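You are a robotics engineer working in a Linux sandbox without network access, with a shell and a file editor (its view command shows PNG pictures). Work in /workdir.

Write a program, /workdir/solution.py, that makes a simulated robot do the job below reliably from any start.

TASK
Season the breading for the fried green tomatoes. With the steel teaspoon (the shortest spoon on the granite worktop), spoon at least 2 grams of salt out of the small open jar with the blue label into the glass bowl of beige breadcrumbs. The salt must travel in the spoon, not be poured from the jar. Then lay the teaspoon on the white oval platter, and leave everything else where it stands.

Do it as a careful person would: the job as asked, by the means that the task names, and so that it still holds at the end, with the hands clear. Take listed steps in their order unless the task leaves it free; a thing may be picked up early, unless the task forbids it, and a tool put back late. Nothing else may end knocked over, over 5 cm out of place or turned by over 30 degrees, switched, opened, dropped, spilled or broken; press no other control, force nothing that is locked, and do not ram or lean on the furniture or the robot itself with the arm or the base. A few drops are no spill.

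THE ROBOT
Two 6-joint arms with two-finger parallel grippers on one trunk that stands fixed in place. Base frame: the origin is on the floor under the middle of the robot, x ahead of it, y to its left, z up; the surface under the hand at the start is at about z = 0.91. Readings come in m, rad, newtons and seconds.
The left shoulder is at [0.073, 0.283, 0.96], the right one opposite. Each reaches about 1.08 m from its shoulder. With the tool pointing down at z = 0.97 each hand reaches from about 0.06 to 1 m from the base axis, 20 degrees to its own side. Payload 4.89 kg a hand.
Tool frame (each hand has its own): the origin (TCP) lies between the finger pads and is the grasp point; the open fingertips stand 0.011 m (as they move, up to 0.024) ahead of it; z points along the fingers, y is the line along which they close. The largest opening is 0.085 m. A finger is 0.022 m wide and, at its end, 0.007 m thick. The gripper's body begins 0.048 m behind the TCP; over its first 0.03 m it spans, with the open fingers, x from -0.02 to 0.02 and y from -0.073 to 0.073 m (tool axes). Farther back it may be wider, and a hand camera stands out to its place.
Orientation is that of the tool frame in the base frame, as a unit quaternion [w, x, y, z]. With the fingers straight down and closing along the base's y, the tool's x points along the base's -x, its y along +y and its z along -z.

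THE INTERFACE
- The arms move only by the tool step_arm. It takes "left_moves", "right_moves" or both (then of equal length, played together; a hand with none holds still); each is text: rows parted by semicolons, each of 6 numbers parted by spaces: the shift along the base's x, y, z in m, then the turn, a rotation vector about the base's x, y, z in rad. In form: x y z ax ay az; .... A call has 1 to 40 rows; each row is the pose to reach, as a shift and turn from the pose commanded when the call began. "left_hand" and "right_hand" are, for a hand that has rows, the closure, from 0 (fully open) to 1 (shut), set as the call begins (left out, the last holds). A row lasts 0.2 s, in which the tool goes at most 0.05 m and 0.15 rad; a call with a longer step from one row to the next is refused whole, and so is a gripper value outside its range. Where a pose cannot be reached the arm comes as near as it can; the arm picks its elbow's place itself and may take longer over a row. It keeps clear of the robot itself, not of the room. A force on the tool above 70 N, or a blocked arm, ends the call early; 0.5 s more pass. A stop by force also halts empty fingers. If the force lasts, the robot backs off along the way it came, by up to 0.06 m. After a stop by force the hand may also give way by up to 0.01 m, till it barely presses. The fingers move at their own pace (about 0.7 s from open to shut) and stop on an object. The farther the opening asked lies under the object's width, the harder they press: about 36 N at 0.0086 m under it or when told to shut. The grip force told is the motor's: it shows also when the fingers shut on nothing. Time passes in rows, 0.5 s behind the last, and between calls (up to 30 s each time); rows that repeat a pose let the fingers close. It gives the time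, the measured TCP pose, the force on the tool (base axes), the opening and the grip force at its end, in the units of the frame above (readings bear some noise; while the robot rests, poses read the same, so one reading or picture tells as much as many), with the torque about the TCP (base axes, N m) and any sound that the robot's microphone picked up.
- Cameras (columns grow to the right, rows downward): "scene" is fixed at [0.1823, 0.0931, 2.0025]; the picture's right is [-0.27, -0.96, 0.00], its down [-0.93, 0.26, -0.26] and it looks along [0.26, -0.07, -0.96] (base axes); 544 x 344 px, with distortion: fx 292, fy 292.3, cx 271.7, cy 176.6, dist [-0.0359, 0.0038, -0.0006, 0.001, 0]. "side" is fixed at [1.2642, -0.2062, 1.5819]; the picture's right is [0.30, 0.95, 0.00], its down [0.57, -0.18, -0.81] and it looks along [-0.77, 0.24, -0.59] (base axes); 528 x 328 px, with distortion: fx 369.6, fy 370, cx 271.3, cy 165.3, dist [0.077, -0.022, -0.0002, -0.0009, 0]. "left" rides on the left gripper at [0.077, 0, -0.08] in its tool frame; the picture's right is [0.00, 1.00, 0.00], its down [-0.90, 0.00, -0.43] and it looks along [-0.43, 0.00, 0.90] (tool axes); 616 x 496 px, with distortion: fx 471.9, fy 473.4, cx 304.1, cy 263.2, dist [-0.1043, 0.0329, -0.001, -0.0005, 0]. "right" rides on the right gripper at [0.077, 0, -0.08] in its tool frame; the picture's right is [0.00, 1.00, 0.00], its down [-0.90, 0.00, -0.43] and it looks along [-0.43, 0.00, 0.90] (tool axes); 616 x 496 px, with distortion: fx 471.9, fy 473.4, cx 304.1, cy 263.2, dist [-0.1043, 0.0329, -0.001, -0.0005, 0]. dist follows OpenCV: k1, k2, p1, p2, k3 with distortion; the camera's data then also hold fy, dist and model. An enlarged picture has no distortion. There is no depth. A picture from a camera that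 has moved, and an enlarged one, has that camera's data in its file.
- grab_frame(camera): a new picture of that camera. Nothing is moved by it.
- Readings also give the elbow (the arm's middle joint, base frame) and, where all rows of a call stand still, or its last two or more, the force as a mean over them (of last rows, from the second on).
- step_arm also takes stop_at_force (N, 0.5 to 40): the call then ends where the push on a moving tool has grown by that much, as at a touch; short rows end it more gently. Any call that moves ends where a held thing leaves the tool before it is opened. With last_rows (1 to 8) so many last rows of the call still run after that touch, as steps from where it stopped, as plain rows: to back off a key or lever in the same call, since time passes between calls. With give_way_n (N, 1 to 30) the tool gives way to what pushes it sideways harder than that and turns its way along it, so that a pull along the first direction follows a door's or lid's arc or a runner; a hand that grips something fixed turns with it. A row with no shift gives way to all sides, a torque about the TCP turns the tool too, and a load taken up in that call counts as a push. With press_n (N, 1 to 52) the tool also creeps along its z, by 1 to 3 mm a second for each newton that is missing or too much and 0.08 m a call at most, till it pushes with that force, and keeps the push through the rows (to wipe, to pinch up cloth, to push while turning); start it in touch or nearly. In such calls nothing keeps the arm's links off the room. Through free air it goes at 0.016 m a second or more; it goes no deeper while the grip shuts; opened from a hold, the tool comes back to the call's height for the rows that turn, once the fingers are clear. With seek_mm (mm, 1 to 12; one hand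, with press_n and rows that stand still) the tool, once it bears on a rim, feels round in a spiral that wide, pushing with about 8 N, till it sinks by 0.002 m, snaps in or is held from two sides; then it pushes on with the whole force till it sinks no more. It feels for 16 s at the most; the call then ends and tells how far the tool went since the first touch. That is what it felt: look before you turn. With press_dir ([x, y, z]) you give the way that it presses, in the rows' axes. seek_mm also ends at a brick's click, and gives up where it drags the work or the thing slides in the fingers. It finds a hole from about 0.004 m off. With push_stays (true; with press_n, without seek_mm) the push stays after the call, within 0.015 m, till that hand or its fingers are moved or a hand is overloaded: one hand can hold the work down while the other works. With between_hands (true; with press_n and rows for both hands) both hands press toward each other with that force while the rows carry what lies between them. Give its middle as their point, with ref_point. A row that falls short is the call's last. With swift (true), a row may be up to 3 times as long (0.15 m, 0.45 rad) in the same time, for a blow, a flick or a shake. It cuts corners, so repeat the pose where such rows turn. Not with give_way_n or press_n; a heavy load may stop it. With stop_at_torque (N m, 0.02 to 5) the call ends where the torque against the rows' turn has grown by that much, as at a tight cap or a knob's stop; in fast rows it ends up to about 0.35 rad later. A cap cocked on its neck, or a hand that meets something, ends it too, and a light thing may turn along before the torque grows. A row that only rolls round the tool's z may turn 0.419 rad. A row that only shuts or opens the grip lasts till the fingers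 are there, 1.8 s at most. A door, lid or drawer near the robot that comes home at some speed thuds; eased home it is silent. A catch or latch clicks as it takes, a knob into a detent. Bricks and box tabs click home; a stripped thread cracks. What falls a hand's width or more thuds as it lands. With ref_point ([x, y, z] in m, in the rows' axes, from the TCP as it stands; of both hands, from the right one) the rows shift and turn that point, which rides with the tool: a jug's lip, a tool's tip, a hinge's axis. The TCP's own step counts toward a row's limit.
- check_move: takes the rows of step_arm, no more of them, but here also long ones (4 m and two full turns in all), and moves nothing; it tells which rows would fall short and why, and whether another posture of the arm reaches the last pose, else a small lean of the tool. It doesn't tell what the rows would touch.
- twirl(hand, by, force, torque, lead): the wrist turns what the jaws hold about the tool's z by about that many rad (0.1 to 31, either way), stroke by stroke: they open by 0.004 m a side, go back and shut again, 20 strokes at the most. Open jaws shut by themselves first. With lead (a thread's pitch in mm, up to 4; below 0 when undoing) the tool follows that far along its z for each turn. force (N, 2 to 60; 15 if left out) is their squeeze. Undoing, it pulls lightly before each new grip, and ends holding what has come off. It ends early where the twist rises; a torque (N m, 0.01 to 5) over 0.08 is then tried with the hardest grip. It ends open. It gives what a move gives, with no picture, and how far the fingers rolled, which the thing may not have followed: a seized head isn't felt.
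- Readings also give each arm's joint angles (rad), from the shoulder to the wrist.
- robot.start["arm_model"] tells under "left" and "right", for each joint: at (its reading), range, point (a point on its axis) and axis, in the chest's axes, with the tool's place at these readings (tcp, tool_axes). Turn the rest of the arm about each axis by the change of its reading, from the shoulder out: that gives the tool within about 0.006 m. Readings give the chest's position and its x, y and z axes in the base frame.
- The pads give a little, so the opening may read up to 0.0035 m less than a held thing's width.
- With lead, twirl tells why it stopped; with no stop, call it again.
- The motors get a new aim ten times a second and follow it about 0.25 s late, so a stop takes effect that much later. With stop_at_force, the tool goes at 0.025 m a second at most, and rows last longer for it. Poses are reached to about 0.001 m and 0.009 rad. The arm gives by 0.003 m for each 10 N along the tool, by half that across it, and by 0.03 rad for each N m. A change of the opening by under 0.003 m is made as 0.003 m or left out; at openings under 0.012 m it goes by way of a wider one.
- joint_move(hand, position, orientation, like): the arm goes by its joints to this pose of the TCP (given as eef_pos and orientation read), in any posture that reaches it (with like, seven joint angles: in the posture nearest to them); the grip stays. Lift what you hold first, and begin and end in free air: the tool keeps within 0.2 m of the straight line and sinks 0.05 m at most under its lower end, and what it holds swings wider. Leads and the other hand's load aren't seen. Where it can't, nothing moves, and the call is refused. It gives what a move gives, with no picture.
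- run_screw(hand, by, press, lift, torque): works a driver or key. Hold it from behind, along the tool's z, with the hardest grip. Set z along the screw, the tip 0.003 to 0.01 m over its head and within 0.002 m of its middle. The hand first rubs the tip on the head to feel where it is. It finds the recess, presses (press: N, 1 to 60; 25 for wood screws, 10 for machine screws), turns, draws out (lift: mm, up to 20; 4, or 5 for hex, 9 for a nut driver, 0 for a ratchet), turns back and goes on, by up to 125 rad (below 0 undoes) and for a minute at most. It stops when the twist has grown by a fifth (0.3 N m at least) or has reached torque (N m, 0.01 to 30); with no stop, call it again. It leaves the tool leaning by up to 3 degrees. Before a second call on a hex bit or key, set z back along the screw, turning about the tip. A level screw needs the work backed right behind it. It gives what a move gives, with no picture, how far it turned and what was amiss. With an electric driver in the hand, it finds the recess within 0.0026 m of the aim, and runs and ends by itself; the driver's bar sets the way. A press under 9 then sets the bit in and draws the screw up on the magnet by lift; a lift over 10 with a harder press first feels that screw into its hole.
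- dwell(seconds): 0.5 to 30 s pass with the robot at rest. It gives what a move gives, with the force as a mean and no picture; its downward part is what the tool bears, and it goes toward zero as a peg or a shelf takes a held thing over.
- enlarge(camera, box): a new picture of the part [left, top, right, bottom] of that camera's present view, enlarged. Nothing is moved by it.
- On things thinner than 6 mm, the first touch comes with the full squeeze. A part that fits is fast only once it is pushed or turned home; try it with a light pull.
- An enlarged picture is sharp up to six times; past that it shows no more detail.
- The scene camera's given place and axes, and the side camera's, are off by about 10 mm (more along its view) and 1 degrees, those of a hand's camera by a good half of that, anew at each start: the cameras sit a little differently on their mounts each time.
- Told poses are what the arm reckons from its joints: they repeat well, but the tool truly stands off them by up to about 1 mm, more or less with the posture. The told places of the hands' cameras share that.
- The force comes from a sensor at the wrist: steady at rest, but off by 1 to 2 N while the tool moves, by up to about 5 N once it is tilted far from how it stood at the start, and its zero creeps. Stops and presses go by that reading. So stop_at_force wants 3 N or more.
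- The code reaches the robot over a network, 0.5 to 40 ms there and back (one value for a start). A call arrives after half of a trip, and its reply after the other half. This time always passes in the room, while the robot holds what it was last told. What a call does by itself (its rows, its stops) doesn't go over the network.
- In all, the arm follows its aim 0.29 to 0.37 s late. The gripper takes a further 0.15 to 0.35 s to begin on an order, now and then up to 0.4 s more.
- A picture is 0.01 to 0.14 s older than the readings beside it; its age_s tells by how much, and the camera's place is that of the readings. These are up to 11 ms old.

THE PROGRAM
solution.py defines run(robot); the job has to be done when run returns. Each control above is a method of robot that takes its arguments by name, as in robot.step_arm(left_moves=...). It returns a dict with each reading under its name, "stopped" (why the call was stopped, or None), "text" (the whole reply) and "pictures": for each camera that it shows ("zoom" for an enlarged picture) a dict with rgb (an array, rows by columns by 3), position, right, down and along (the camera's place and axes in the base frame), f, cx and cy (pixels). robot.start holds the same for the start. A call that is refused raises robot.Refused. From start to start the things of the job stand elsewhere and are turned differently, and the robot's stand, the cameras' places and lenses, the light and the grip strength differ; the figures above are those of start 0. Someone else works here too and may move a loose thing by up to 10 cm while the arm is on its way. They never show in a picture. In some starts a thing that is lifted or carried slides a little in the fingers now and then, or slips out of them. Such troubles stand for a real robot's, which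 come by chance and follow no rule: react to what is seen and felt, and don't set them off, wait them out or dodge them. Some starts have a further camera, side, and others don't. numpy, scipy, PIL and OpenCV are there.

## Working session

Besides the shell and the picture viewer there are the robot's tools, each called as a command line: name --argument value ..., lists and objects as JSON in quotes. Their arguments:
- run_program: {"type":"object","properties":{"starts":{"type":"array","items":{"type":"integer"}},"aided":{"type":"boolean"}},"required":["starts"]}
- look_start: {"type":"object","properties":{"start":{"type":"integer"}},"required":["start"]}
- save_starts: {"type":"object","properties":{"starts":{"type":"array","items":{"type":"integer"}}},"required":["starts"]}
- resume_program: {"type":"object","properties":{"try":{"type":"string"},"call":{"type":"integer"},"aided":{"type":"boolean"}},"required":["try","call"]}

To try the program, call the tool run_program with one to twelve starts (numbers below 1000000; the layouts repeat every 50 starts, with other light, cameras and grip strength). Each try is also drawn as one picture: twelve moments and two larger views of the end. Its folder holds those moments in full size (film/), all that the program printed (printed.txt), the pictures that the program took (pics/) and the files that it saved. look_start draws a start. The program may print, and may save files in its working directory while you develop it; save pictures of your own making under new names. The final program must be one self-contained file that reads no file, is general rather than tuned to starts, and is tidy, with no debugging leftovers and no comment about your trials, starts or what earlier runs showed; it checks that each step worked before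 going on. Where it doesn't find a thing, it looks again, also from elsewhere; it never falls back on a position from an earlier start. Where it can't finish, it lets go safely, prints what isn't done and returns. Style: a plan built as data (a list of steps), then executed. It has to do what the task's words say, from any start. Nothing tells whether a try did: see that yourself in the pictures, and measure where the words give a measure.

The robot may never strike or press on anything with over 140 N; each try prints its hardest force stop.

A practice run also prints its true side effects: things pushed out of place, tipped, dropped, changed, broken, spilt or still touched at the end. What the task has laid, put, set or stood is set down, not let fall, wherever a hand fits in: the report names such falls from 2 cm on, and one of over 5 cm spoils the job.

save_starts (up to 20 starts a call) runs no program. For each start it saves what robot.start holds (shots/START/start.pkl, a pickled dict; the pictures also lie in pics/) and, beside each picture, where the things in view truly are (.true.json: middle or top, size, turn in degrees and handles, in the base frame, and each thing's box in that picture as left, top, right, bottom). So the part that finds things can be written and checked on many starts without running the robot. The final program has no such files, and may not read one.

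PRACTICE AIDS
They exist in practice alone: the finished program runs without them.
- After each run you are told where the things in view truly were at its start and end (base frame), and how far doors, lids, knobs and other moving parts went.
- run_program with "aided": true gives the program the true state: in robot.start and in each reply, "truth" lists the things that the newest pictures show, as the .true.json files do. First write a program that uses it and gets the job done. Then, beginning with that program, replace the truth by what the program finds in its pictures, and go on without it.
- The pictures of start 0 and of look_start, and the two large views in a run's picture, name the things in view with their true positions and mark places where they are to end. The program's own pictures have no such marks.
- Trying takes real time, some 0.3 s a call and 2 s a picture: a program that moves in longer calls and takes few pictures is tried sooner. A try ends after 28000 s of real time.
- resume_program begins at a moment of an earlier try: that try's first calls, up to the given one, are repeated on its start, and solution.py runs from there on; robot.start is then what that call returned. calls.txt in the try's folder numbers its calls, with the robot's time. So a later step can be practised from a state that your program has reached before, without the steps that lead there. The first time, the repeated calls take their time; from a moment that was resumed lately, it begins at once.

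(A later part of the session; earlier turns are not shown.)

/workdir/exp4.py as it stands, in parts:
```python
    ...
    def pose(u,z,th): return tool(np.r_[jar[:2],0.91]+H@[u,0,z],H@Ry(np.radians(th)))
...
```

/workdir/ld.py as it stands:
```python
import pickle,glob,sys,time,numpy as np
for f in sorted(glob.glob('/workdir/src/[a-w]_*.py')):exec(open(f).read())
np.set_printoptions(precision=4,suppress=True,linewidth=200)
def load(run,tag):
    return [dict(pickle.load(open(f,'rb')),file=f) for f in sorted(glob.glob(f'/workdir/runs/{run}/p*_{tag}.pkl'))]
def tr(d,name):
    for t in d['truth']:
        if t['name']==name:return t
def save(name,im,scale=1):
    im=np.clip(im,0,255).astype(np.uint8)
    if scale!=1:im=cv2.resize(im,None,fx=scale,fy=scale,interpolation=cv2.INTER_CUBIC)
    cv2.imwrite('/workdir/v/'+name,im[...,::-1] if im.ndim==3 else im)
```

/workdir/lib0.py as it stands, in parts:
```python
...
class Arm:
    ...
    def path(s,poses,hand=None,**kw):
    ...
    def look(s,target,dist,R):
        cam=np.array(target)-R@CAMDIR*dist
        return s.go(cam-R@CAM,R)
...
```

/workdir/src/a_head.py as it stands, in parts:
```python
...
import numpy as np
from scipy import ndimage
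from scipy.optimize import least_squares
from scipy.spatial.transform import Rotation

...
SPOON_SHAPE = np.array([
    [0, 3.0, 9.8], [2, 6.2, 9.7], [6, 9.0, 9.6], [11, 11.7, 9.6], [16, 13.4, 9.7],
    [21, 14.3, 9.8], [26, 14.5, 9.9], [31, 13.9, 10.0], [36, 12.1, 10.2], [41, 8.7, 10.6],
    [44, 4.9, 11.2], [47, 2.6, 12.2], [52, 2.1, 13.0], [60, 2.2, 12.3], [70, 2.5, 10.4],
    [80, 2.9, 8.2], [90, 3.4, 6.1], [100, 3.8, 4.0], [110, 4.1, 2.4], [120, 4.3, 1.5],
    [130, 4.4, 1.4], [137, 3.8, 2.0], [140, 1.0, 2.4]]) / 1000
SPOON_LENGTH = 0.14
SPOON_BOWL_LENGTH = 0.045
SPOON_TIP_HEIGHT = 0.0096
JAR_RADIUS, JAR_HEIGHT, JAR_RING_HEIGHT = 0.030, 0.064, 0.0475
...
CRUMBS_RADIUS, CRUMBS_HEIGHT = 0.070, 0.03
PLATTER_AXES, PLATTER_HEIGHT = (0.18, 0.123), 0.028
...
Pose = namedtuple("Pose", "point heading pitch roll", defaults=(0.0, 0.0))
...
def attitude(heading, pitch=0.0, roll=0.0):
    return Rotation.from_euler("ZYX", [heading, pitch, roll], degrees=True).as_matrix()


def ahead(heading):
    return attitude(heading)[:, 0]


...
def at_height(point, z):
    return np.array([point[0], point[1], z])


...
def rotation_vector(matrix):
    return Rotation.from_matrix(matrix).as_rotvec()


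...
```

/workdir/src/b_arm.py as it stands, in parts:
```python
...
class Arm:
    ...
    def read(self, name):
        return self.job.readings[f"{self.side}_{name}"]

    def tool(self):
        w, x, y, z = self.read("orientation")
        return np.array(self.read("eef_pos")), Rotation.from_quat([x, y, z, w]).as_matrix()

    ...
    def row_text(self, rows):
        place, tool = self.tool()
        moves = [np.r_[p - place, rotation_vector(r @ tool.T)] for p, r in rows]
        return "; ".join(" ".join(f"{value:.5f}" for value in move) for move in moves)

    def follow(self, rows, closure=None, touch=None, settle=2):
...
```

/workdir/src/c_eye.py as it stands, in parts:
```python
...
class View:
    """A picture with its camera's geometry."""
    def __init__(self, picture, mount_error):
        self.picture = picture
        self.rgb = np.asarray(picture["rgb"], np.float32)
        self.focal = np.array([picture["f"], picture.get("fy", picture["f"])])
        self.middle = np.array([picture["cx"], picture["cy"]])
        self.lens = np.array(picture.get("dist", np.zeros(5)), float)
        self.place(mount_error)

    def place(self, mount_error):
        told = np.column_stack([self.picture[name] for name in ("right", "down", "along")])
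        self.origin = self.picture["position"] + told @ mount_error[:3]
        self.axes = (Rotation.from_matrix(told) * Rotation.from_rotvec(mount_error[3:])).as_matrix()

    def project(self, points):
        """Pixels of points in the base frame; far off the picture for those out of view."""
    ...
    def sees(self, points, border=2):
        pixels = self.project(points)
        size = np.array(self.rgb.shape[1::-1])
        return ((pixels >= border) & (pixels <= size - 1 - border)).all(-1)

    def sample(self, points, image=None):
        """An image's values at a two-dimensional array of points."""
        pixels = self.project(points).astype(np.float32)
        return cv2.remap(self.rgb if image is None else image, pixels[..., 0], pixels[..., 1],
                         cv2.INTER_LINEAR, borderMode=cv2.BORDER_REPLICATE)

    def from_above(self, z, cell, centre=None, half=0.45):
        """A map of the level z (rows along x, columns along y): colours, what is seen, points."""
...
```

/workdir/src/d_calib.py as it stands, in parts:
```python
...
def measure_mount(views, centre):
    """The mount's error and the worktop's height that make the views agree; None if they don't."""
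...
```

run_program --starts '[7,19,20,25,16,2,11,12]' --aided true

```text
start 7: the program ran to its end; ended at 30 s after 27 calls; force stops 0; side effects: none; picture: runs/014_start7/film.png
truly, at the start (base frame, m): teaspoon middle [0.423, -0.219, 0.917], turned -50.0 degrees; salt jar middle [0.574, 0.014, 0.942], turned -87.0 degrees; crumb bowl middle [0.871, 0.184, 0.956], turned -90.0 degrees; serving platter middle [0.37, 0.3, 0.924], turned -90.0 degrees; green tomato slice middle [0.604, 0.324, 0.92], turned -168.0 degrees; green tomato slice middle [0.594, 0.403, 0.92], turned -121.0 degrees; green tomato slice middle [0.593, 0.244, 0.92], turned 145.0 degrees; baking tray middle [0.641, 0.274, 0.922], turned -92.0 degrees; paper towel middle [0.641, 0.273, 0.914], its own corners [[0.534, 0.452, 0.915], [0.524, 0.1, 0.914], [0.748, 0.094, 0.914], [0.758, 0.446, 0.914]], 100% lying open; green tomato slice middle [0.703, 0.392, 0.92], turned 51.0 degrees; green tomato slice middle [0.713, 0.307, 0.92], turned 4.0 degrees; green tomato slice middle [0.6, 0.159, 0.92], turned 98.0 degrees; green tomato slice middle [0.716, 0.235, 0.921], turned -43.0 degrees; salt jar cap middle [0.62, -0.15, 0.918], turned -90.0 degrees; green tomato slice middle [0.706, 0.159, 0.92], turned -90.0 degrees; dredging fork middle [0.555, 0.65, 0.921], turned -86.0 degrees
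truly, at the end (base frame, m): teaspoon middle [0.423, -0.219, 0.917], turned -50.0 degrees; salt jar middle [0.574, 0.014, 0.942], turned -87.0 degrees; crumb bowl middle [0.871, 0.184, 0.956], turned -90.0 degrees; serving platter middle [0.37, 0.3, 0.924], turned -90.0 degrees; salt jar cap middle [0.62, -0.15, 0.918], turned -90.0 degrees; green tomato slice middle [0.6, 0.159, 0.92], turned 98.0 degrees; green tomato slice middle [0.706, 0.159, 0.92], turned -90.0 degrees; green tomato slice middle [0.593, 0.244, 0.92], turned 145.0 degrees; green tomato slice middle [0.716, 0.235, 0.921], turned -43.0 degrees; paper towel middle [0.641, 0.273, 0.914], its own corners [[0.534, 0.452, 0.915], [0.524, 0.1, 0.914], [0.748, 0.094, 0.914], [0.758, 0.446, 0.914]], 100% lying open; baking tray middle [0.641, 0.274, 0.922], turned -92.0 degrees; bamboo board middle [0.845, -0.194, 0.919], turned -90.0 degrees; electric skillet middle [0.868, -0.181, 0.992], turned -90.0 degrees; green tomato slice middle [0.604, 0.324, 0.92], turned -168.0 degrees; glass lid middle [0.87, -0.187, 1.093], turned -109.0 degrees; green tomato slice middle [0.713, 0.307, 0.92], turned 4.0 degrees
True [180.   0.  -0.] True [45. -0.  0.] True [45.  0. -0.] True True True upright True

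start 19: the program ran to its end; ended at 34 s after 35 calls; force stops 0; side effects: none; picture: runs/014_start19/film.png
truly, at the start (base frame, m): teaspoon middle [0.383, -0.233, 0.917], turned 93.0 degrees; salt jar middle [0.526, -0.079, 0.942], turned -177.0 degrees; crumb bowl middle [0.871, 0.084, 0.956], turned -90.0 degrees; serving platter middle [0.37, 0.2, 0.924], turned -90.0 degrees; green tomato slice middle [0.604, 0.224, 0.92], turned -168.0 degrees; green tomato slice middle [0.593, 0.144, 0.92], turned 145.0 degrees; green tomato slice middle [0.594, 0.303, 0.92], turned -121.0 degrees; salt jar cap middle [0.62, -0.25, 0.918], turned -90.0 degrees; baking tray middle [0.641, 0.174, 0.922], turned -92.0 degrees; paper towel middle [0.641, 0.173, 0.914], its own corners [[0.534, 0.352, 0.915], [0.524, 0.0, 0.914], [0.748, -0.006, 0.914], [0.758, 0.346, 0.914]], 100% lying open; green tomato slice middle [0.6, 0.059, 0.92], turned 98.0 degrees; green tomato slice middle [0.713, 0.207, 0.92], turned 4.0 degrees; green tomato slice middle [0.703, 0.292, 0.92], turned 51.0 degrees; green tomato slice middle [0.716, 0.135, 0.921], turned -43.0 degrees; green tomato slice middle [0.706, 0.059, 0.92], turned -90.0 degrees; glass lid middle [0.87, -0.287, 1.093], turned -109.0 degrees
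truly, at the end (base frame, m): teaspoon middle [0.383, -0.233, 0.917], turned 93.0 degrees; salt jar middle [0.526, -0.079, 0.942], turned -177.0 degrees; crumb bowl middle [0.871, 0.084, 0.956], turned -90.0 degrees; serving platter middle [0.37, 0.2, 0.924], turned -90.0 degrees; salt jar cap middle [0.62, -0.25, 0.918], turned -90.0 degrees; green tomato slice middle [0.6, 0.059, 0.92], turned 98.0 degrees; green tomato slice middle [0.706, 0.059, 0.92], turned -90.0 degrees; green tomato slice middle [0.593, 0.144, 0.92], turned 145.0 degrees; paper towel middle [0.641, 0.173, 0.914], its own corners [[0.534, 0.352, 0.915], [0.524, 0.0, 0.914], [0.748, -0.006, 0.914], [0.758, 0.346, 0.914]], 100% lying open; baking tray middle [0.641, 0.174, 0.922], turned -92.0 degrees; green tomato slice middle [0.716, 0.135, 0.921], turned -43.0 degrees; green tomato slice middle [0.604, 0.224, 0.92], turned -168.0 degrees; green tomato slice middle [0.713, 0.207, 0.92], turned 4.0 degrees; bamboo board middle [0.845, -0.294, 0.919], turned -90.0 degrees; electric skillet middle [0.868, -0.281, 0.992], turned -90.0 degrees; glass lid middle [0.87, -0.287, 1.093], turned -109.0 degrees
True [-180.    0.    0.] True [45. -0. -0.] True [45.  0.  0.] True True True upright True

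start 20: the program ran to its end; ended at 38 s after 35 calls; force stops 0; side effects: none; picture: runs/014_start20/film.png
truly, at the start (base frame, m): teaspoon middle [0.276, -0.065, 0.917], turned 47.0 degrees; salt jar middle [0.456, -0.01, 0.942], turned 27.0 degrees; crumb bowl middle [0.821, 0.184, 0.956], turned -90.0 degrees; serving platter middle [0.288, 0.319, 0.924], turned -88.0 degrees; green tomato slice middle [0.543, 0.244, 0.92], turned 145.0 degrees; green tomato slice middle [0.554, 0.324, 0.92], turned -168.0 degrees; green tomato slice middle [0.544, 0.403, 0.92], turned -121.0 degrees; baking tray middle [0.591, 0.274, 0.922], turned -92.0 degrees; paper towel middle [0.591, 0.273, 0.914], its own corners [[0.484, 0.452, 0.915], [0.474, 0.1, 0.914], [0.698, 0.094, 0.914], [0.708, 0.446, 0.914]], 100% lying open; green tomato slice middle [0.55, 0.159, 0.92], turned 98.0 degrees; salt jar cap middle [0.57, -0.15, 0.918], turned -90.0 degrees; green tomato slice middle [0.663, 0.307, 0.92], turned 4.0 degrees; green tomato slice middle [0.653, 0.393, 0.92], turned 51.0 degrees; green tomato slice middle [0.666, 0.235, 0.921], turned -43.0 degrees; green tomato slice middle [0.656, 0.16, 0.92], turned -90.0 degrees; dredging fork middle [0.505, 0.65, 0.921], turned -86.0 degrees
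truly, at the end (base frame, m): teaspoon middle [0.276, -0.065, 0.917], turned 47.0 degrees; salt jar middle [0.456, -0.01, 0.942], turned 27.0 degrees; crumb bowl middle [0.821, 0.184, 0.956], turned -90.0 degrees; serving platter middle [0.288, 0.319, 0.924], turned -88.0 degrees; salt jar cap middle [0.57, -0.15, 0.918], turned -90.0 degrees; green tomato slice middle [0.55, 0.159, 0.92], turned 98.0 degrees; green tomato slice middle [0.656, 0.16, 0.92], turned -90.0 degrees; green tomato slice middle [0.543, 0.244, 0.92], turned 145.0 degrees; paper towel middle [0.591, 0.273, 0.914], its own corners [[0.484, 0.452, 0.915], [0.474, 0.1, 0.914], [0.698, 0.094, 0.914], [0.708, 0.446, 0.914]], 100% lying open; baking tray middle [0.591, 0.274, 0.922], turned -92.0 degrees; green tomato slice middle [0.666, 0.235, 0.921], turned -43.0 degrees; green tomato slice middle [0.554, 0.324, 0.92], turned -168.0 degrees; bamboo board middle [0.795, -0.193, 0.919], turned -90.0 degrees; electric skillet middle [0.818, -0.181, 0.992], turned -90.0 degrees; glass lid middle [0.82, -0.187, 1.093], turned -109.0 degrees; green tomato slice middle [0.663, 0.307, 0.92], turned 4.0 degrees
True [-180.   -0.   -0.] True [45.  0.  0.] True [45.  0.  0.] True True True True

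start 25: the program ran to its end; ended at 36 s after 33 calls; force stops 0; side effects: none; picture: runs/014_start25/film.png
truly, at the start (base frame, m): teaspoon middle [0.323, -0.209, 0.917], turned 31.0 degrees; salt jar middle [0.458, -0.037, 0.942], turned 133.0 degrees; crumb bowl middle [0.821, 0.134, 0.956], turned -90.0 degrees; serving platter middle [0.295, 0.212, 0.924], turned -85.0 degrees; salt jar cap middle [0.57, -0.2, 0.918], turned -90.0 degrees; green tomato slice middle [0.543, 0.194, 0.92], turned 145.0 degrees; glass lid middle [0.82, -0.237, 1.093], turned -109.0 degrees; green tomato slice middle [0.554, 0.274, 0.92], turned -168.0 degrees; green tomato slice middle [0.55, 0.109, 0.92], turned 98.0 degrees; baking tray middle [0.591, 0.224, 0.922], turned -92.0 degrees; paper towel middle [0.591, 0.223, 0.914], its own corners [[0.484, 0.402, 0.915], [0.474, 0.05, 0.914], [0.698, 0.044, 0.914], [0.708, 0.396, 0.914]], 100% lying open; green tomato slice middle [0.544, 0.353, 0.92], turned -121.0 degrees; electric skillet middle [0.818, -0.231, 0.992], turned -90.0 degrees; green tomato slice middle [0.666, 0.185, 0.921], turned -43.0 degrees; green tomato slice middle [0.663, 0.257, 0.92], turned 4.0 degrees; green tomato slice middle [0.656, 0.109, 0.92], turned -90.0 degrees
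truly, at the end (base frame, m): teaspoon middle [0.323, -0.209, 0.917], turned 31.0 degrees; salt jar middle [0.458, -0.037, 0.942], turned 133.0 degrees; crumb bowl middle [0.821, 0.134, 0.956], turned -90.0 degrees; serving platter middle [0.295, 0.212, 0.924], turned -85.0 degrees; salt jar cap middle [0.57, -0.2, 0.918], turned -90.0 degrees; green tomato slice middle [0.55, 0.109, 0.92], turned 98.0 degrees; green tomato slice middle [0.656, 0.109, 0.92], turned -90.0 degrees; green tomato slice middle [0.543, 0.194, 0.92], turned 145.0 degrees; paper towel middle [0.591, 0.223, 0.914], its own corners [[0.484, 0.402, 0.915], [0.474, 0.05, 0.914], [0.698, 0.044, 0.914], [0.708, 0.396, 0.914]], 100% lying open; baking tray middle [0.591, 0.224, 0.922], turned -92.0 degrees; green tomato slice middle [0.666, 0.185, 0.921], turned -43.0 degrees; green tomato slice middle [0.554, 0.274, 0.92], turned -168.0 degrees; green tomato slice middle [0.663, 0.257, 0.92], turned 4.0 degrees; bamboo board middle [0.795, -0.244, 0.919], turned -90.0 degrees; electric skillet middle [0.818, -0.231, 0.992], turned -90.0 degrees; glass lid middle [0.82, -0.237, 1.093], turned -109.0 degrees
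True [180.   0.   0.] True [46. -0. -0.] True [44.  0.  0.] True True True True

start 16: the program ran to its end; ended at 40 s after 36 calls; force stops 0; side effects: none; picture: runs/014_start16/film.png
truly, at the start (base frame, m): teaspoon middle [0.393, -0.262, 0.917], turned -19.0 degrees; salt jar middle [0.451, -0.033, 0.942], turned 87.0 degrees; crumb bowl middle [0.821, 0.134, 0.956], turned -90.0 degrees; serving platter middle [0.32, 0.25, 0.924], turned -90.0 degrees; salt jar cap middle [0.57, -0.2, 0.918], turned -90.0 degrees; green tomato slice middle [0.543, 0.194, 0.92], turned 145.0 degrees; green tomato slice middle [0.554, 0.274, 0.92], turned -168.0 degrees; baking tray middle [0.591, 0.224, 0.922], turned -92.0 degrees; paper towel middle [0.591, 0.223, 0.914], its own corners [[0.484, 0.402, 0.915], [0.474, 0.05, 0.914], [0.698, 0.044, 0.914], [0.708, 0.396, 0.914]], 100% lying open; glass lid middle [0.82, -0.237, 1.093], turned -109.0 degrees; green tomato slice middle [0.544, 0.353, 0.92], turned -121.0 degrees; green tomato slice middle [0.55, 0.109, 0.92], turned 98.0 degrees; electric skillet middle [0.818, -0.231, 0.992], turned -90.0 degrees; green tomato slice middle [0.663, 0.257, 0.92], turned 4.0 degrees; green tomato slice middle [0.666, 0.185, 0.921], turned -43.0 degrees; green tomato slice middle [0.653, 0.343, 0.92], turned 51.0 degrees
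truly, at the end (base frame, m): teaspoon middle [0.393, -0.262, 0.917], turned -19.0 degrees; salt jar middle [0.451, -0.033, 0.942], turned 87.0 degrees; crumb bowl middle [0.821, 0.134, 0.956], turned -90.0 degrees; serving platter middle [0.32, 0.25, 0.924], turned -90.0 degrees; salt jar cap middle [0.57, -0.2, 0.918], turned -90.0 degrees; green tomato slice middle [0.55, 0.109, 0.92], turned 98.0 degrees; green tomato slice middle [0.543, 0.194, 0.92], turned 145.0 degrees; green tomato slice middle [0.656, 0.11, 0.92], turned -90.0 degrees; paper towel middle [0.591, 0.223, 0.914], its own corners [[0.484, 0.402, 0.915], [0.474, 0.05, 0.914], [0.698, 0.044, 0.914], [0.708, 0.396, 0.914]], 100% lying open; baking tray middle [0.591, 0.224, 0.922], turned -92.0 degrees; green tomato slice middle [0.666, 0.185, 0.921], turned -43.0 degrees; green tomato slice middle [0.554, 0.274, 0.92], turned -168.0 degrees; green tomato slice middle [0.663, 0.257, 0.92], turned 4.0 degrees; bamboo board middle [0.795, -0.243, 0.919], turned -90.0 degrees; electric skillet middle [0.818, -0.231, 0.992], turned -90.0 degrees; glass lid middle [0.82, -0.237, 1.093], turned -109.0 degrees
True [180.  -0.   0.] True [45.  0. -0.] True [45. -0. -0.] True True True True

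start 2: the program ran to its end; ended at 37 s after 33 calls; force stops 0; side effects: none; picture: runs/014_start2/film.png
truly, at the start (base frame, m): teaspoon middle [0.402, -0.3, 0.917], turned 15.0 degrees; salt jar middle [0.474, -0.079, 0.942], turned 144.0 degrees; crumb bowl middle [0.871, 0.084, 0.956], turned -90.0 degrees; serving platter middle [0.37, 0.2, 0.924], turned -90.0 degrees; salt jar cap middle [0.62, -0.25, 0.918], turned -90.0 degrees; glass lid middle [0.87, -0.287, 1.093], turned -109.0 degrees; electric skillet middle [0.868, -0.281, 0.992], turned -90.0 degrees; green tomato slice middle [0.6, 0.059, 0.92], turned 98.0 degrees; bamboo board middle [0.845, -0.294, 0.919], turned -90.0 degrees; green tomato slice middle [0.706, 0.059, 0.92], turned -90.0 degrees; green tomato slice middle [0.593, 0.144, 0.92], turned 145.0 degrees; dial thermometer middle [0.943, -0.209, 1.029], turned 169.0 degrees; green tomato slice middle [0.604, 0.224, 0.92], turned -168.0 degrees; baking tray middle [0.641, 0.174, 0.922], turned -92.0 degrees; paper towel middle [0.641, 0.173, 0.914], its own corners [[0.534, 0.352, 0.915], [0.524, 0.0, 0.914], [0.748, -0.006, 0.914], [0.758, 0.346, 0.914]], 100% lying open; green tomato slice middle [0.594, 0.303, 0.92], turned -121.0 degrees
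truly, at the end (base frame, m): teaspoon middle [0.402, -0.3, 0.917], turned 15.0 degrees; salt jar middle [0.474, -0.079, 0.942], turned 144.0 degrees; crumb bowl middle [0.871, 0.084, 0.956], turned -90.0 degrees; serving platter middle [0.37, 0.2, 0.924], turned -90.0 degrees; green tomato slice middle [0.6, 0.059, 0.92], turned 98.0 degrees; salt jar cap middle [0.62, -0.25, 0.918], turned -90.0 degrees; green tomato slice middle [0.593, 0.144, 0.92], turned 145.0 degrees; green tomato slice middle [0.706, 0.059, 0.92], turned -90.0 degrees; paper towel middle [0.641, 0.173, 0.914], its own corners [[0.534, 0.352, 0.915], [0.524, 0.0, 0.914], [0.748, -0.006, 0.914], [0.758, 0.346, 0.914]], 100% lying open; baking tray middle [0.641, 0.174, 0.922], turned -92.0 degrees; green tomato slice middle [0.716, 0.135, 0.921], turned -43.0 degrees; green tomato slice middle [0.604, 0.224, 0.92], turned -168.0 degrees; green tomato slice middle [0.713, 0.207, 0.92], turned 4.0 degrees; bamboo board middle [0.845, -0.294, 0.919], turned -90.0 degrees; green tomato slice middle [0.594, 0.303, 0.92], turned -121.0 degrees; electric skillet middle [0.868, -0.281, 0.992], turned -90.0 degrees
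True [-180.   -0.   -0.] True [45.  0.  0.] True [45.  0.  0.] True True True True

start 11: the program ran to its end; ended at 34 s after 34 calls; force stops 0; side effects: none; picture: runs/014_start11/film.png
truly, at the start (base frame, m): teaspoon middle [0.307, -0.093, 0.917], turned -86.0 degrees; salt jar middle [0.382, 0.009, 0.942], turned 15.0 degrees; crumb bowl middle [0.821, 0.134, 0.956], turned -90.0 degrees; serving platter middle [0.32, 0.25, 0.924], turned -90.0 degrees; green tomato slice middle [0.554, 0.274, 0.92], turned -168.0 degrees; salt jar cap middle [0.57, -0.2, 0.918], turned -90.0 degrees; green tomato slice middle [0.544, 0.353, 0.92], turned -121.0 degrees; green tomato slice middle [0.543, 0.194, 0.92], turned 145.0 degrees; baking tray middle [0.591, 0.224, 0.922], turned -92.0 degrees; paper towel middle [0.591, 0.223, 0.914], its own corners [[0.484, 0.402, 0.915], [0.474, 0.05, 0.914], [0.698, 0.044, 0.914], [0.708, 0.396, 0.914]], 100% lying open; green tomato slice middle [0.663, 0.257, 0.92], turned 4.0 degrees; green tomato slice middle [0.653, 0.343, 0.92], turned 51.0 degrees; green tomato slice middle [0.666, 0.185, 0.921], turned -43.0 degrees; green tomato slice middle [0.55, 0.109, 0.92], turned 98.0 degrees; green tomato slice middle [0.656, 0.11, 0.92], turned -90.0 degrees; glass lid middle [0.82, -0.237, 1.093], turned -109.0 degrees
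truly, at the end (base frame, m): teaspoon middle [0.307, -0.093, 0.917], turned -86.0 degrees; salt jar middle [0.382, 0.009, 0.942], turned 15.0 degrees; crumb bowl middle [0.821, 0.134, 0.956], turned -90.0 degrees; serving platter middle [0.32, 0.25, 0.924], turned -90.0 degrees; salt jar cap middle [0.57, -0.2, 0.918], turned -90.0 degrees; green tomato slice middle [0.55, 0.109, 0.92], turned 98.0 degrees; green tomato slice middle [0.543, 0.194, 0.92], turned 145.0 degrees; green tomato slice middle [0.656, 0.11, 0.92], turned -90.0 degrees; paper towel middle [0.591, 0.223, 0.914], its own corners [[0.484, 0.402, 0.915], [0.474, 0.05, 0.914], [0.698, 0.044, 0.914], [0.708, 0.396, 0.914]], 100% lying open; baking tray middle [0.591, 0.224, 0.922], turned -92.0 degrees; green tomato slice middle [0.554, 0.274, 0.92], turned -168.0 degrees
True [180.   0.   0.] True [45. -0. -0.] True [45. -0.  0.] True True True CHECK 31 left hand would fall short: row 27, 28, 29, 30 (row 27: joint 6 at its end (1 is at the shoulder); short by 0.002 m and 2.356 rad; another posture of the arm reaches the last pose)
CHECK 32 left hand would fall short: row 29, 30, 31, 32 (row 29: joint 6 at its end (1 is at the shoulder); short by 0.001 m and 2.321 rad; another posture of the arm reaches the last pose)
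CHECK 33 left hand would fall short: row 27, 28, 29, 30, 31, 32, 33, 34 (row 27: joint 6 at its end (1 is at the shoulder); short by 0.001 m and 2.339 rad; another posture of the arm reaches the last pose)
CHECK 34 left hand would fall short: row 28, 29, 30, 31, 32, 33, 34, 35, 36 (row 28: joint 6 at its end (1 is at the shoulder); short by 0.001 m and 2.356 rad; another posture of the arm reaches the last pose)
False

start 12: the program ran to its end; ended at 29 s after 27 calls; force stops 0; side effects: none; picture: runs/014_start12/film.png
truly, at the start (base frame, m): teaspoon middle [0.406, -0.266, 0.917], turned -54.0 degrees; salt jar middle [0.48, -0.112, 0.942], turned -2.0 degrees; crumb bowl middle [0.871, 0.084, 0.956], turned -90.0 degrees; serving platter middle [0.37, 0.2, 0.924], turned -90.0 degrees; salt jar cap middle [0.62, -0.25, 0.918], turned -90.0 degrees; green tomato slice middle [0.593, 0.144, 0.92], turned 145.0 degrees; green tomato slice middle [0.6, 0.059, 0.92], turned 98.0 degrees; green tomato slice middle [0.604, 0.224, 0.92], turned -168.0 degrees; baking tray middle [0.641, 0.174, 0.922], turned -92.0 degrees; paper towel middle [0.641, 0.173, 0.914], its own corners [[0.534, 0.352, 0.915], [0.524, 0.0, 0.914], [0.748, -0.006, 0.914], [0.758, 0.346, 0.914]], 100% lying open; green tomato slice middle [0.594, 0.303, 0.92], turned -121.0 degrees; green tomato slice middle [0.706, 0.059, 0.92], turned -90.0 degrees; green tomato slice middle [0.716, 0.135, 0.921], turned -43.0 degrees; green tomato slice middle [0.713, 0.207, 0.92], turned 4.0 degrees; glass lid middle [0.87, -0.287, 1.093], turned -109.0 degrees; green tomato slice middle [0.703, 0.292, 0.92], turned 51.0 degrees
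truly, at the end (base frame, m): teaspoon middle [0.406, -0.266, 0.917], turned -54.0 degrees; salt jar middle [0.48, -0.112, 0.942], turned -2.0 degrees; crumb bowl middle [0.871, 0.084, 0.956], turned -90.0 degrees; serving platter middle [0.37, 0.2, 0.924], turned -90.0 degrees; salt jar cap middle [0.62, -0.25, 0.918], turned -90.0 degrees; green tomato slice middle [0.6, 0.059, 0.92], turned 98.0 degrees; green tomato slice middle [0.706, 0.059, 0.92], turned -90.0 degrees; green tomato slice middle [0.593, 0.144, 0.92], turned 145.0 degrees; paper towel middle [0.641, 0.173, 0.914], its own corners [[0.534, 0.352, 0.915], [0.524, 0.0, 0.914], [0.748, -0.006, 0.914], [0.758, 0.346, 0.914]], 100% lying open; baking tray middle [0.641, 0.174, 0.922], turned -92.0 degrees; green tomato slice middle [0.716, 0.135, 0.921], turned -43.0 degrees; green tomato slice middle [0.604, 0.224, 0.92], turned -168.0 degrees; bamboo board middle [0.845, -0.294, 0.919], turned -90.0 degrees; electric skillet middle [0.868, -0.281, 0.992], turned -90.0 degrees; glass lid middle [0.87, -0.287, 1.093], turned -109.0 degrees; green tomato slice middle [0.713, 0.207, 0.92], turned 4.0 degrees
True [-180.    0.    0.] True [45.  0. -0.] True [45. -0. -0.] True True True upright True
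```

```bash
cd /workdir && python3 - <<'E'
s=open('src/b_arm.py').read()
s=s.replace('''        moves = [np.r_[p - place, rotation_vector(r @ tool.T)] for p, r in rows]
        return "; ".join(" ".join(f"{value:.5f}" for value in move) for move in moves)
''','''        lines, last = [], np.zeros(3)
        for point, axes in rows:
            turn = rotation_vector(axes @ tool.T)
            if np.linalg.norm(turn - last) > np.pi:
                turn *= 1 - 2 * np.pi / np.linalg.norm(turn)
            lines.append(" ".join(f"{value:.5f}" for value in np.r_[point - place, turn]))
            last = turn
        return "; ".join(lines)
''')
open('src/b_arm.py','w').write(s)
s=open('src/a_head.py').read()
s=s.replace("from scipy import ndimage\nfrom scipy.optimize import least_squares\n","from scipy import fft, ndimage\nfrom scipy.optimize import least_squares, minimize\n")
open('src/a_head.py','w').write(s)
E
cat > src/e_find.py <<'E'
# ------------------------------------------------------------------ finding things by their outlines

def lightness(colours):
    return np.log(colours.mean(-1) + 20)


def redness(colours):
    return np.log(colours[..., 0] + 20) - np.log(colours[..., 1:].mean(-1) + 20)


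def yellowness(colours):
    return np.log(colours[..., :2].mean(-1) + 20) - np.log(colours[..., 2] + 20)


def edges(image, blur, faint):
    """Edges as complex numbers: twice their normal's angle, and a strength that tends to 1."""
    rows, columns = np.gradient(cv2.GaussianBlur(image, (0, 0), blur))
    slope = (rows + 1j * columns) * blur
    return (slope ** 2 / (np.abs(slope) ** 2 + faint ** 2)).astype(np.complex64)


def normals(line):
    """Twice the angle of a closed line's normals, as complex numbers."""
    step = np.roll(line, -1, 0) - np.roll(line, 1, 0)
    along = step[:, 0] + 1j * step[:, 1]
    return -along ** 2 / (np.abs(along) ** 2 + 1e-18)


def placed(points, pose):
    return pose.point + points @ attitude(*pose[1:]).T


def oval(a, b, z, count=120):
    angles = np.linspace(0, 2 * np.pi, count, endpoint=False)
    return np.c_[a * np.cos(angles), b * np.sin(angles), np.full(count, z)]


class Thing:
    """Something that is known by its outline in one trait of the picture, and by a closer look."""

    name: str
    outline: np.ndarray     # a closed line in the thing's own frame
    rest = 0.0              # height of that frame over what the thing stands on
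    headings = (0,)         # to be tried
    cell = 0.001            # of the map that is searched
    faint = 0.02            # edges weaker than this count little
    trait = staticmethod(lightness)

    def find(self, view, floor, around=None, within=0.45):
        """The thing's pose in a view, or None."""
        found = [self.settle(view, guess) for guess in self.guesses(view, floor, around, within)]
        found = [(fit.mean(), pose) for pose, fit in found if self.confirmed(view, pose, fit)]
        return max(found, key=lambda item: item[0])[1] if found else None

    def guesses(self, view, floor, around, within, count=4):
        """The poses whose outlines best match a map of the view."""
        level = floor + self.rest + self.outline[:, 2].mean()
        colours, seen, points = view.from_above(level, self.cell, around, within)
        if not seen.any():
            return []
        field = edges(self.trait(colours), 1.0, self.faint) * ndimage.binary_erosion(seen, iterations=3)
        field = cv2.GaussianBlur(field.real, (0, 0), 0.7) + 1j * cv2.GaussianBlur(field.imag, (0, 0), 0.7)
        middle = at_height(self.outline.mean(0), 0)
        reach = int(np.linalg.norm(self.outline - middle, axis=1).max() / self.cell)
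        size = [fft.next_fast_len(max(n + reach, 2 * reach + 3)) for n in seen.shape]
        spectrum = fft.fft2(field, size)
        best, headings = np.zeros(seen.shape), np.zeros(seen.shape)
        for heading in self.headings:
            line = (self.outline - middle) @ attitude(heading).T
            cells = np.rint(line[:, :2] / self.cell).astype(int)
            template = np.zeros(size, np.complex64)
            np.add.at(template, (cells[:, 0], cells[:, 1]), normals(line))
            scores = fft.ifft2(spectrum * fft.fft2(template).conj()).real[:seen.shape[0], :seen.shape[1]]
            headings[scores > best] = heading
            best = np.maximum(best, scores)
        tops = np.argwhere((best == ndimage.maximum_filter(best, 13)) & (best > 0.6 * best.max()))
        tops = sorted(map(tuple, tops), key=lambda top: -best[top])[:count]
        return [Pose(at_height(points[top] - attitude(headings[top]) @ middle, floor + self.rest), headings[top])
                for top in tops]

    def settle(self, view, guess):
        """The pose near a guess whose outline lies on the picture's edges, and each point's fit."""
        middle = at_height(self.outline.mean(0), 0)
        centre = placed(middle, guess)
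        degrees_per_cell = np.degrees(self.cell / np.abs(self.outline - middle).max())

        def pose_for(values):
            heading = guess.heading + values[2:].sum() * degrees_per_cell
            return Pose(centre + np.r_[values[:2], 0] * self.cell - attitude(heading) @ middle, heading)

        return self.fit(view, pose_for, np.zeros(2 if len(self.headings) == 1 else 3))

    def fit(self, view, pose_for, values):
        """Varies the values, which count in cells, till the outline of their pose fits best."""
        image = self.trait(view.rgb)
        distance = np.linalg.norm(placed(self.outline.mean(0), pose_for(values)) - view.origin)
        pixels_per_cell = self.cell * view.focal[0] / distance

        def fits(values, field):
            pixels = view.project(placed(self.outline, pose_for(values)))[:, ::-1]
            there = ndimage.map_coordinates(field, pixels.T, order=1)
            return (there * normals(pixels).conj()).real

        for blur, spread, stride in ((0.7, 1.2, 2.5), (0.35, 0.3, 0.8)):
            field = edges(image, max(0.7, blur * pixels_per_cell), 2 * self.faint)
            wide = ndimage.gaussian_filter(field, spread * pixels_per_cell)
            simplex = values + stride * np.vstack([np.zeros(len(values)), np.eye(len(values))])
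            values = minimize(lambda v: -fits(v, wide).mean(), values, method="Nelder-Mead",
                              options={"initial_simplex": simplex, "xatol": 0.02, "fatol": 1e-4}).x
        return pose_for(values), fits(values, field)

    def confirmed(self, view, pose, fit):
        raise NotImplementedError

    @staticmethod
    def colours_at(view, pose, points):
        """The colours at those of the points that are in view, against the picture's own cast."""
        points = placed(points, pose)
        points = points[view.sees(points)] if view.sees(points).any() else points
        return view.sample(points[None])[0] * view.balance


class Teaspoon(Thing):
    """Its frame lies at the tip, with x pointing away from the handle."""

    name = "teaspoon"
    rest = SPOON_TIP_HEIGHT
    headings = range(0, 360, 3)

    def __init__(self):
        along = np.r_[np.arange(0, 0.046, 0.001), np.arange(0.046, SPOON_LENGTH + 1e-4, 0.0015)]
        width, height = (np.interp(along, SPOON_SHAPE[:, 0], SPOON_SHAPE[:, i]) for i in (1, 2))
        side = np.c_[-along, width, height - SPOON_TIP_HEIGHT]
        self.outline = np.vstack([side, side[::-1] * [1, -1, 1]])
        in_bowl, on_left = self.outline[:, 0] > -SPOON_BOWL_LENGTH, self.outline[:, 1] > 0
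        self.parts = [a & b for a in (in_bowl, ~in_bowl) for b in (on_left, ~on_left)]

    def confirmed(self, view, pose, fit):
        self.notes = [round(float(fit[part].mean()), 2) for part in self.parts]
        return fit.mean() > 0.35


class Jar(Thing):
    """Known by the red ring round its open neck."""

    name = "salt jar"
    outline = oval(JAR_RADIUS, JAR_RADIUS, JAR_RING_HEIGHT)
    cell, faint, trait = 0.0012, 0.04, staticmethod(redness)

    def confirmed(self, view, pose, fit):
        ring, inside = (redness(self.colours_at(view, pose, oval(r, r, JAR_RING_HEIGHT)))
                        for r in (JAR_RADIUS - 0.0012, JAR_RADIUS / 2))
        self.notes = np.round([np.median(ring), np.median(inside)], 2)
        return fit.mean() > 0.35 and np.median(ring) > 0.2 > np.median(inside)


class Crumbs(Thing):
    name = "crumb bowl"
    outline = oval(CRUMBS_RADIUS, CRUMBS_RADIUS, CRUMBS_HEIGHT)
    cell, faint, trait = 0.004, 0.01, staticmethod(yellowness)

    def confirmed(self, view, pose, fit):
        inside = self.colours_at(view, pose, np.vstack([self.outline * [k, k, 1] for k in (0.4, 0.6, 0.8)]))
        self.notes = np.round([np.median(yellowness(inside)), np.median(redness(inside)), np.subtract(*np.percentile(yellowness(inside), [75, 25]))], 2)
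        return fit.mean() > 0.35


class Platter(Thing):
    name = "serving platter"
    outline = oval(*PLATTER_AXES, PLATTER_HEIGHT, 240)
    headings = range(0, 180, 6)
    cell, faint = 0.003, 0.01

    def confirmed(self, view, pose, fit):
        inside = self.colours_at(view, pose, self.outline * [0.8, 0.8, 0.7])
        self.notes = np.round([np.median(yellowness(inside)), np.median(lightness(inside)), np.mean(np.abs(np.diff(lightness(inside))))], 3)
        return fit.mean() > 0.3


E
python3 - <<'E'
s=open('/workdir/src/c_eye.py').read()
s=s.replace("        self.place(mount_error)\n\n    def place","        self.balance = np.ones(3)\n        self.place(mount_error)\n\n    def place",1)
open('/workdir/src/c_eye.py','w').write(s)
E
cat > mkcal.py <<'E'
exec(open('ld.py').read())
import os
C={}
for run in sorted(os.path.basename(r) for r in glob.glob('runs/010_*')+glob.glob('runs/014_*')):
    D=load(run,'survey2')+(load(run,'cal[123]') if run<'011' else load(run,'cal?'))
    sp=np.array(tr(D[0],'teaspoon')['centre']);jar=np.array(tr(D[0],'salt jar')['centre'])
    r=measure_mount([View(d['pic'],np.zeros(6)) for d in D],sp+0.3*(jar-sp))
    print(run,None if r is None else (r[0][:3]*1000,np.degrees(r[0][3:]),round(r[1],4)));C[run]=r
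pickle.dump(C,open('cal.pkl','wb'))
E
python3 mkcal.py
cat > t8.py <<'E'
exec(open('ld.py').read())
from multiprocessing import Pool
C=pickle.load(open('cal.pkl','rb'))
T={'spoon':Teaspoon,'jar':Jar,'crumbs':Crumbs,'platter':Platter}[sys.argv[1]]()
def one(a):
    run,tag,cal=a;out=[]
    for d in load(run,tag):
        v=View(d['pic'],C[run][0] if cal else np.zeros(6));t=tr(d,T.name);t0=time.time();s=f"{run[9:]:>2} {d['tag']:8}"
        for g in T.guesses(v,0.91,None,0.45):
            p,fit=T.settle(v,g);ok=T.confirmed(v,p,fit)
            c=p.point-(0.07*ahead(p.heading) if T.name=='teaspoon' else 0);e=(c-t['centre'])[:2]*1000
            if T.name=='teaspoon':e=attitude(t['yaw'])[:2,:2].T@e
            if np.hypot(*e)<30:s+=f" | {'OK' if ok else 'miss'} {fit.mean():.2f} e={e[0]:.1f},{e[1]:.1f} h={(p.heading-t['yaw']+90)%180-90:.1f} {T.notes}"
            elif fit.mean()>0.22:s+=f" | {'FALSE' if ok else 'no'} {fit.mean():.2f} {T.notes}"
        out.append(s)
    return out
jobs=[(run,tag,int(sys.argv[2])) for tag in sys.argv[3:] for run in C]
t0=time.time()
with Pool(6) as P:
    for o in P.map(one,jobs):
        for s in o:print(s)
print(time.time()-t0)
E
nproc; python3 t8.py spoon 1 survey2 above near
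```

```text
010_start1 (array([-4.2692, -2.6017, -0.0437]), array([-0.399 ,  0.1764,  0.1811]), np.float64(0.9098))
010_start13 (array([-1.2327,  9.0645, 14.9143]), array([ 0.0178,  0.1234, -0.1385]), np.float64(0.9096))
010_start4 (array([-2.3308,  1.5954, -2.1388]), array([ 0.1337, -0.5822, -0.2511]), np.float64(0.9101))
014_start11 (array([-2.5755,  6.0903,  0.7662]), array([ 0.3739,  0.1439, -0.1659]), np.float64(0.9103))
014_start12 (array([-4.3339, 11.0405,  3.6043]), array([-0.1066, -0.0719,  0.0027]), np.float64(0.9106))
014_start16 (array([ 0.44  , -0.6259, -4.9757]), array([-0.2648,  0.4402,  0.2485]), np.float64(0.9107))
014_start19 (array([ 1.6276, -0.5575,  4.882 ]), array([-0.7278,  0.4319,  0.2493]), np.float64(0.9106))
014_start2 (array([ -0.4285,  -2.054 , -17.1119]), array([-0.4424,  0.1212, -0.2587]), np.float64(0.9102))
014_start20 (array([ 1.6009,  6.225 , -6.4943]), array([0.1783, 0.0433, 0.3882]), np.float64(0.9093))
014_start25 (array([-0.0973,  0.2223, -0.8162]), array([ 0.0964, -0.3865, -0.4817]), np.float64(0.91))
014_start7 (array([ 2.8767, -1.2265,  3.2413]), array([-0.7192, -0.0531, -0.1839]), np.float64(0.9107))
2
 1 survey2  | OK 0.51 e=-1.1,-0.1 h=-0.1 [0.57, 0.7, 0.46, 0.38] | FALSE 0.47 [0.41, 0.06, 0.77, 0.5] | FALSE 0.36 [0.39, 0.27, 0.52, 0.24] | FALSE 0.39 [0.06, 0.19, 0.57, 0.57]
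13 survey2  | OK 0.46 e=-0.6,0.3 h=0.6 [0.18, 0.74, 0.54, 0.39] | no 0.32 [0.17, 0.14, 0.26, 0.61] | no 0.31 [0.05, 0.21, 0.27, 0.61] | FALSE 0.37 [-0.0, 0.22, 0.63, 0.46]
 4 survey2  | OK 0.55 e=-0.3,-0.1 h=0.1 [0.81, 0.52, 0.58, 0.35] | no 0.33 [0.03, 0.21, 0.36, 0.6] | no 0.28 [0.2, 0.01, 0.52, 0.3] | no 0.27 [-0.0, 0.29, 0.38, 0.35]
11 survey2  | OK 0.59 e=-0.4,1.3 h=-0.5 [0.65, 0.61, 0.45, 0.67] | no 0.31 [0.42, 0.01, 0.37, 0.39] | no 0.30 [0.23, 0.04, 0.38, 0.44] | FALSE 0.37 [0.34, 0.28, 0.24, 0.59]
12 survey2  | OK 0.56 e=0.6,-1.2 h=0.4 [0.55, 0.75, 0.5, 0.49] | FALSE 0.37 [0.18, 0.07, 0.48, 0.58] | no 0.31 [0.42, 0.02, 0.39, 0.35] | FALSE 0.40 [0.03, 0.4, 0.9, 0.18]
16 survey2  | OK 0.54 e=-0.3,-1.2 h=0.9 [0.61, 0.5, 0.55, 0.5] | no 0.29 [0.15, 0.03, 0.55, 0.31] | no 0.32 [0.42, 0.01, 0.37, 0.41] | no 0.32 [0.0, 0.27, 0.44, 0.44]
19 survey2  | FALSE 0.41 [0.46, 0.3, 0.44, 0.42] | FALSE 0.41 [0.45, 0.31, 0.43, 0.43] | OK 0.54 e=0.0,-0.2 h=0.2 [0.8, 0.4, 0.48, 0.52] | FALSE 0.45 [-0.02, 0.49, 0.93, 0.27]
 2 survey2  | OK 0.53 e=-0.2,0.2 h=1.2 [0.29, 0.77, 0.48, 0.58] | FALSE 0.37 [-0.01, 0.4, 0.53, 0.46] | FALSE 0.37 [0.46, 0.06, 0.57, 0.32] | FALSE 0.47 [-0.0, 0.49, 0.89, 0.37]
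20 survey2  | OK 0.61 e=-0.4,0.1 h=0.2 [0.73, 0.5, 0.66, 0.55] | no 0.31 [0.23, 0.04, 0.56, 0.31] | no 0.32 [0.02, 0.44, 0.43, 0.35] | no 0.31 [0.01, 0.25, 0.44, 0.42]
25 survey2  | OK 0.57 e=-0.2,0.7 h=-0.3 [0.82, 0.35, 0.56, 0.55] | FALSE 0.44 [0.02, 0.26, 0.65, 0.64] | FALSE 0.40 [0.38, 0.13, 0.44, 0.57] | FALSE 0.42 [0.41, 0.03, 0.56, 0.57]
 7 survey2  | OK 0.60 e=1.2,0.3 h=-0.3 [0.55, 0.82, 0.49, 0.6] | FALSE 0.38 [0.48, 0.2, 0.43, 0.38] | FALSE 0.40 [0.47, 0.24, 0.45, 0.41] | FALSE 0.43 [0.36, 0.03, 0.27, 0.94]
13 above    | OK 0.58 e=-0.1,0.2 h=0.5 [0.46, 0.8, 0.65, 0.45] | no 0.28 [0.17, 0.1, 0.26, 0.49] | miss 0.18 e=4.0,-20.6 h=20.5 [0.18, 0.3, -0.01, 0.28] | no 0.25 [0.0, 0.0, 0.56, 0.29]
 4 above    | OK 0.63 e=-0.4,0.2 h=0.2 [0.81, 0.64, 0.6, 0.52] | OK 0.63 e=-0.4,0.2 h=0.2 [0.81, 0.64, 0.6, 0.52] | FALSE 0.40 [0.01, 0.25, 0.55, 0.62] | no 0.29 [0.0, 0.0, 0.4, 0.59]
11 above    | OK 0.40 e=-8.0,1.3 h=0.2 [0.34, 0.24, 0.35, 0.6] | miss 0.28 e=-0.4,14.4 h=-16.9 [0.3, 0.52, 0.23, 0.13] | FALSE 0.42 [0.14, 0.31, 0.48, 0.64] | FALSE 0.36 [0.07, 0.53, 0.23, 0.57]
16 above    | OK 0.55 e=-0.6,-0.8 h=0.8 [0.46, 0.62, 0.63, 0.5] | OK 0.36 e=-14.7,1.4 h=-11.7 [0.38, 0.39, 0.37, 0.31] | no 0.35 [0.02, 0.11, 0.49, 0.6] | no 0.30 [0.06, 0.17, 0.46, 0.4]
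19 above    | FALSE 0.49 [0.08, 0.11, 0.75, 0.8] | OK 0.63 e=0.2,0.1 h=-0.3 [0.73, 0.51, 0.63, 0.65] | no 0.26 [-0.02, 0.39, 0.49, 0.14] | no 0.34 [0.28, 0.04, 0.3, 0.62]
 2 above    | OK 0.52 e=-0.5,0.8 h=-0.2 [0.54, 0.54, 0.37, 0.63] | FALSE 0.38 [0.38, -0.01, 0.57, 0.49] | miss 0.32 e=-13.9,0.4 h=14.0 [0.4, 0.32, 0.29, 0.29] | no 0.33 [0.02, 0.11, 0.64, 0.4]
20 above    | OK 0.64 e=-0.5,0.0 h=0.1 [0.72, 0.75, 0.73, 0.4] | FALSE 0.37 [0.11, 0.04, 0.64, 0.5] | no 0.32 [0.03, 0.26, 0.31, 0.58] | no 0.29 [0.03, 0.28, 0.4, 0.38]
25 above    | OK 0.56 e=0.1,0.5 h=0.3 [0.74, 0.68, 0.66, 0.26] | FALSE 0.40 [0.08, 0.19, 0.53, 0.64] | FALSE 0.35 [0.45, -0.01, 0.6, 0.29] | miss 0.30 e=-9.2,-0.7 h=11.7 [0.38, 0.23, 0.28, 0.33]
13 near     | OK 0.59 e=0.1,0.2 h=0.4 [0.79, 0.8, 0.56, 0.32] | miss 0.26 e=1.5,-14.0 h=14.2 [0.28, 0.25, 0.08, 0.44] | miss 0.31 e=-10.1,0.6 h=9.7 [0.17, 0.08, 0.55, 0.35] | no 0.30 [0.0, 0.0, 0.77, 0.25]
 4 near     | OK 0.53 e=-0.7,-1.4 h=2.2 [0.66, 0.7, 0.7, 0.15] | miss 0.23 e=-8.1,-13.1 h=26.2 [0.22, 0.25, 0.21, 0.25] | no 0.30 [0.0, 0.0, 0.33, 0.7]
11 near     | OK 0.57 e=0.3,0.7 h=-0.6 [0.64, 0.82, 0.22, 0.69] | miss 0.33 e=4.9,-10.9 h=14.5 [0.25, 0.63, 0.26, 0.25] | miss 0.32 e=-6.1,0.1 h=11.2 [0.19, 0.28, 0.36, 0.4] | miss 0.22 e=-5.3,17.3 h=-19.3 [0.33, 0.25, 0.22, 0.12]
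16 near     | OK 0.55 e=-0.6,-0.9 h=0.7 [0.38, 0.66, 0.67, 0.47] | miss 0.34 e=-23.3,-0.6 h=2.1 [0.06, 0.09, 0.55, 0.52] | miss 0.34 e=1.5,-14.1 h=10.2 [0.3, 0.12, 0.37, 0.48] | OK 0.35 e=-7.6,-15.8 h=10.1 [0.31, 0.08, 0.48, 0.45]
19 near     | OK 0.64 e=0.0,-1.0 h=1.0 [0.76, 0.67, 0.61, 0.55] | miss 0.28 e=0.5,-3.0 h=6.2 [0.37, 0.16, 0.29, 0.28] | OK 0.38 e=-4.2,14.5 h=-11.8 [0.26, 0.42, 0.33, 0.48] | miss 0.35 e=9.0,-24.2 h=17.6 [0.36, 0.1, 0.49, 0.37]
 2 near     | OK 0.57 e=-0.2,0.4 h=0.2 [0.65, 0.63, 0.48, 0.56] | miss 0.22 e=-10.4,-11.3 h=27.6 [0.21, 0.32, 0.15, 0.24] | no 0.26 [0.49, 0.01, 0.37, 0.17] | miss 0.22 e=-9.5,13.2 h=-23.9 [0.34, 0.24, 0.18, 0.16]
20 near     | OK 0.66 e=-0.1,0.0 h=0.0 [0.74, 0.81, 0.7, 0.47] | miss 0.33 e=-10.6,0.8 h=-11.1 [0.29, 0.27, 0.4, 0.34]
25 near     | OK 0.64 e=0.1,0.6 h=0.2 [0.75, 0.77, 0.7, 0.42] | OK 0.36 e=0.8,13.0 h=-11.3 [0.27, 0.42, 0.36, 0.4] | miss 0.20 e=21.4,8.4 h=26.5 [0.08, 0.18, 0.18, 0.32] | miss 0.23 e=-10.3,-14.1 h=25.0 [0.25, 0.24, 0.15, 0.28]
16.40031862258911
```

```bash
cd /workdir && cat > t9.py <<'E'
exec(open('ld.py').read())
C=pickle.load(open('cal.pkl','rb'));T=Teaspoon();ims=[]
for run,tag in[('014_start19','survey2'),('014_start7','survey2'),('014_start2','survey2'),('010_start1','survey2'),('014_start11','above'),('014_start19','above'),('010_start4','near'),('010_start13','survey2')]:
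    d=load(run,tag)[0];v=View(d['pic'],C[run][0]);im=v.rgb.copy()
    for g in T.guesses(v,0.91,None,0.45):
        p,fit=T.settle(v,g)
        if fit.mean()<0.38:continue
        px=v.project(placed(T.outline,p))
        for (x,y),f in zip(px[::2],fit[::2]):cv2.circle(im,(int(x*16),int(y*16)),8,(0,255,0) if f>0.3 else (255,0,0),-1,shift=4)
    ims.append(cv2.resize(im,None,fx=0.7,fy=0.7,interpolation=cv2.INTER_AREA))
save('a.png',np.vstack([np.hstack(ims[:4]),np.hstack(ims[4:])]))
E
python3 t9.py
```

```text
(no output)
```

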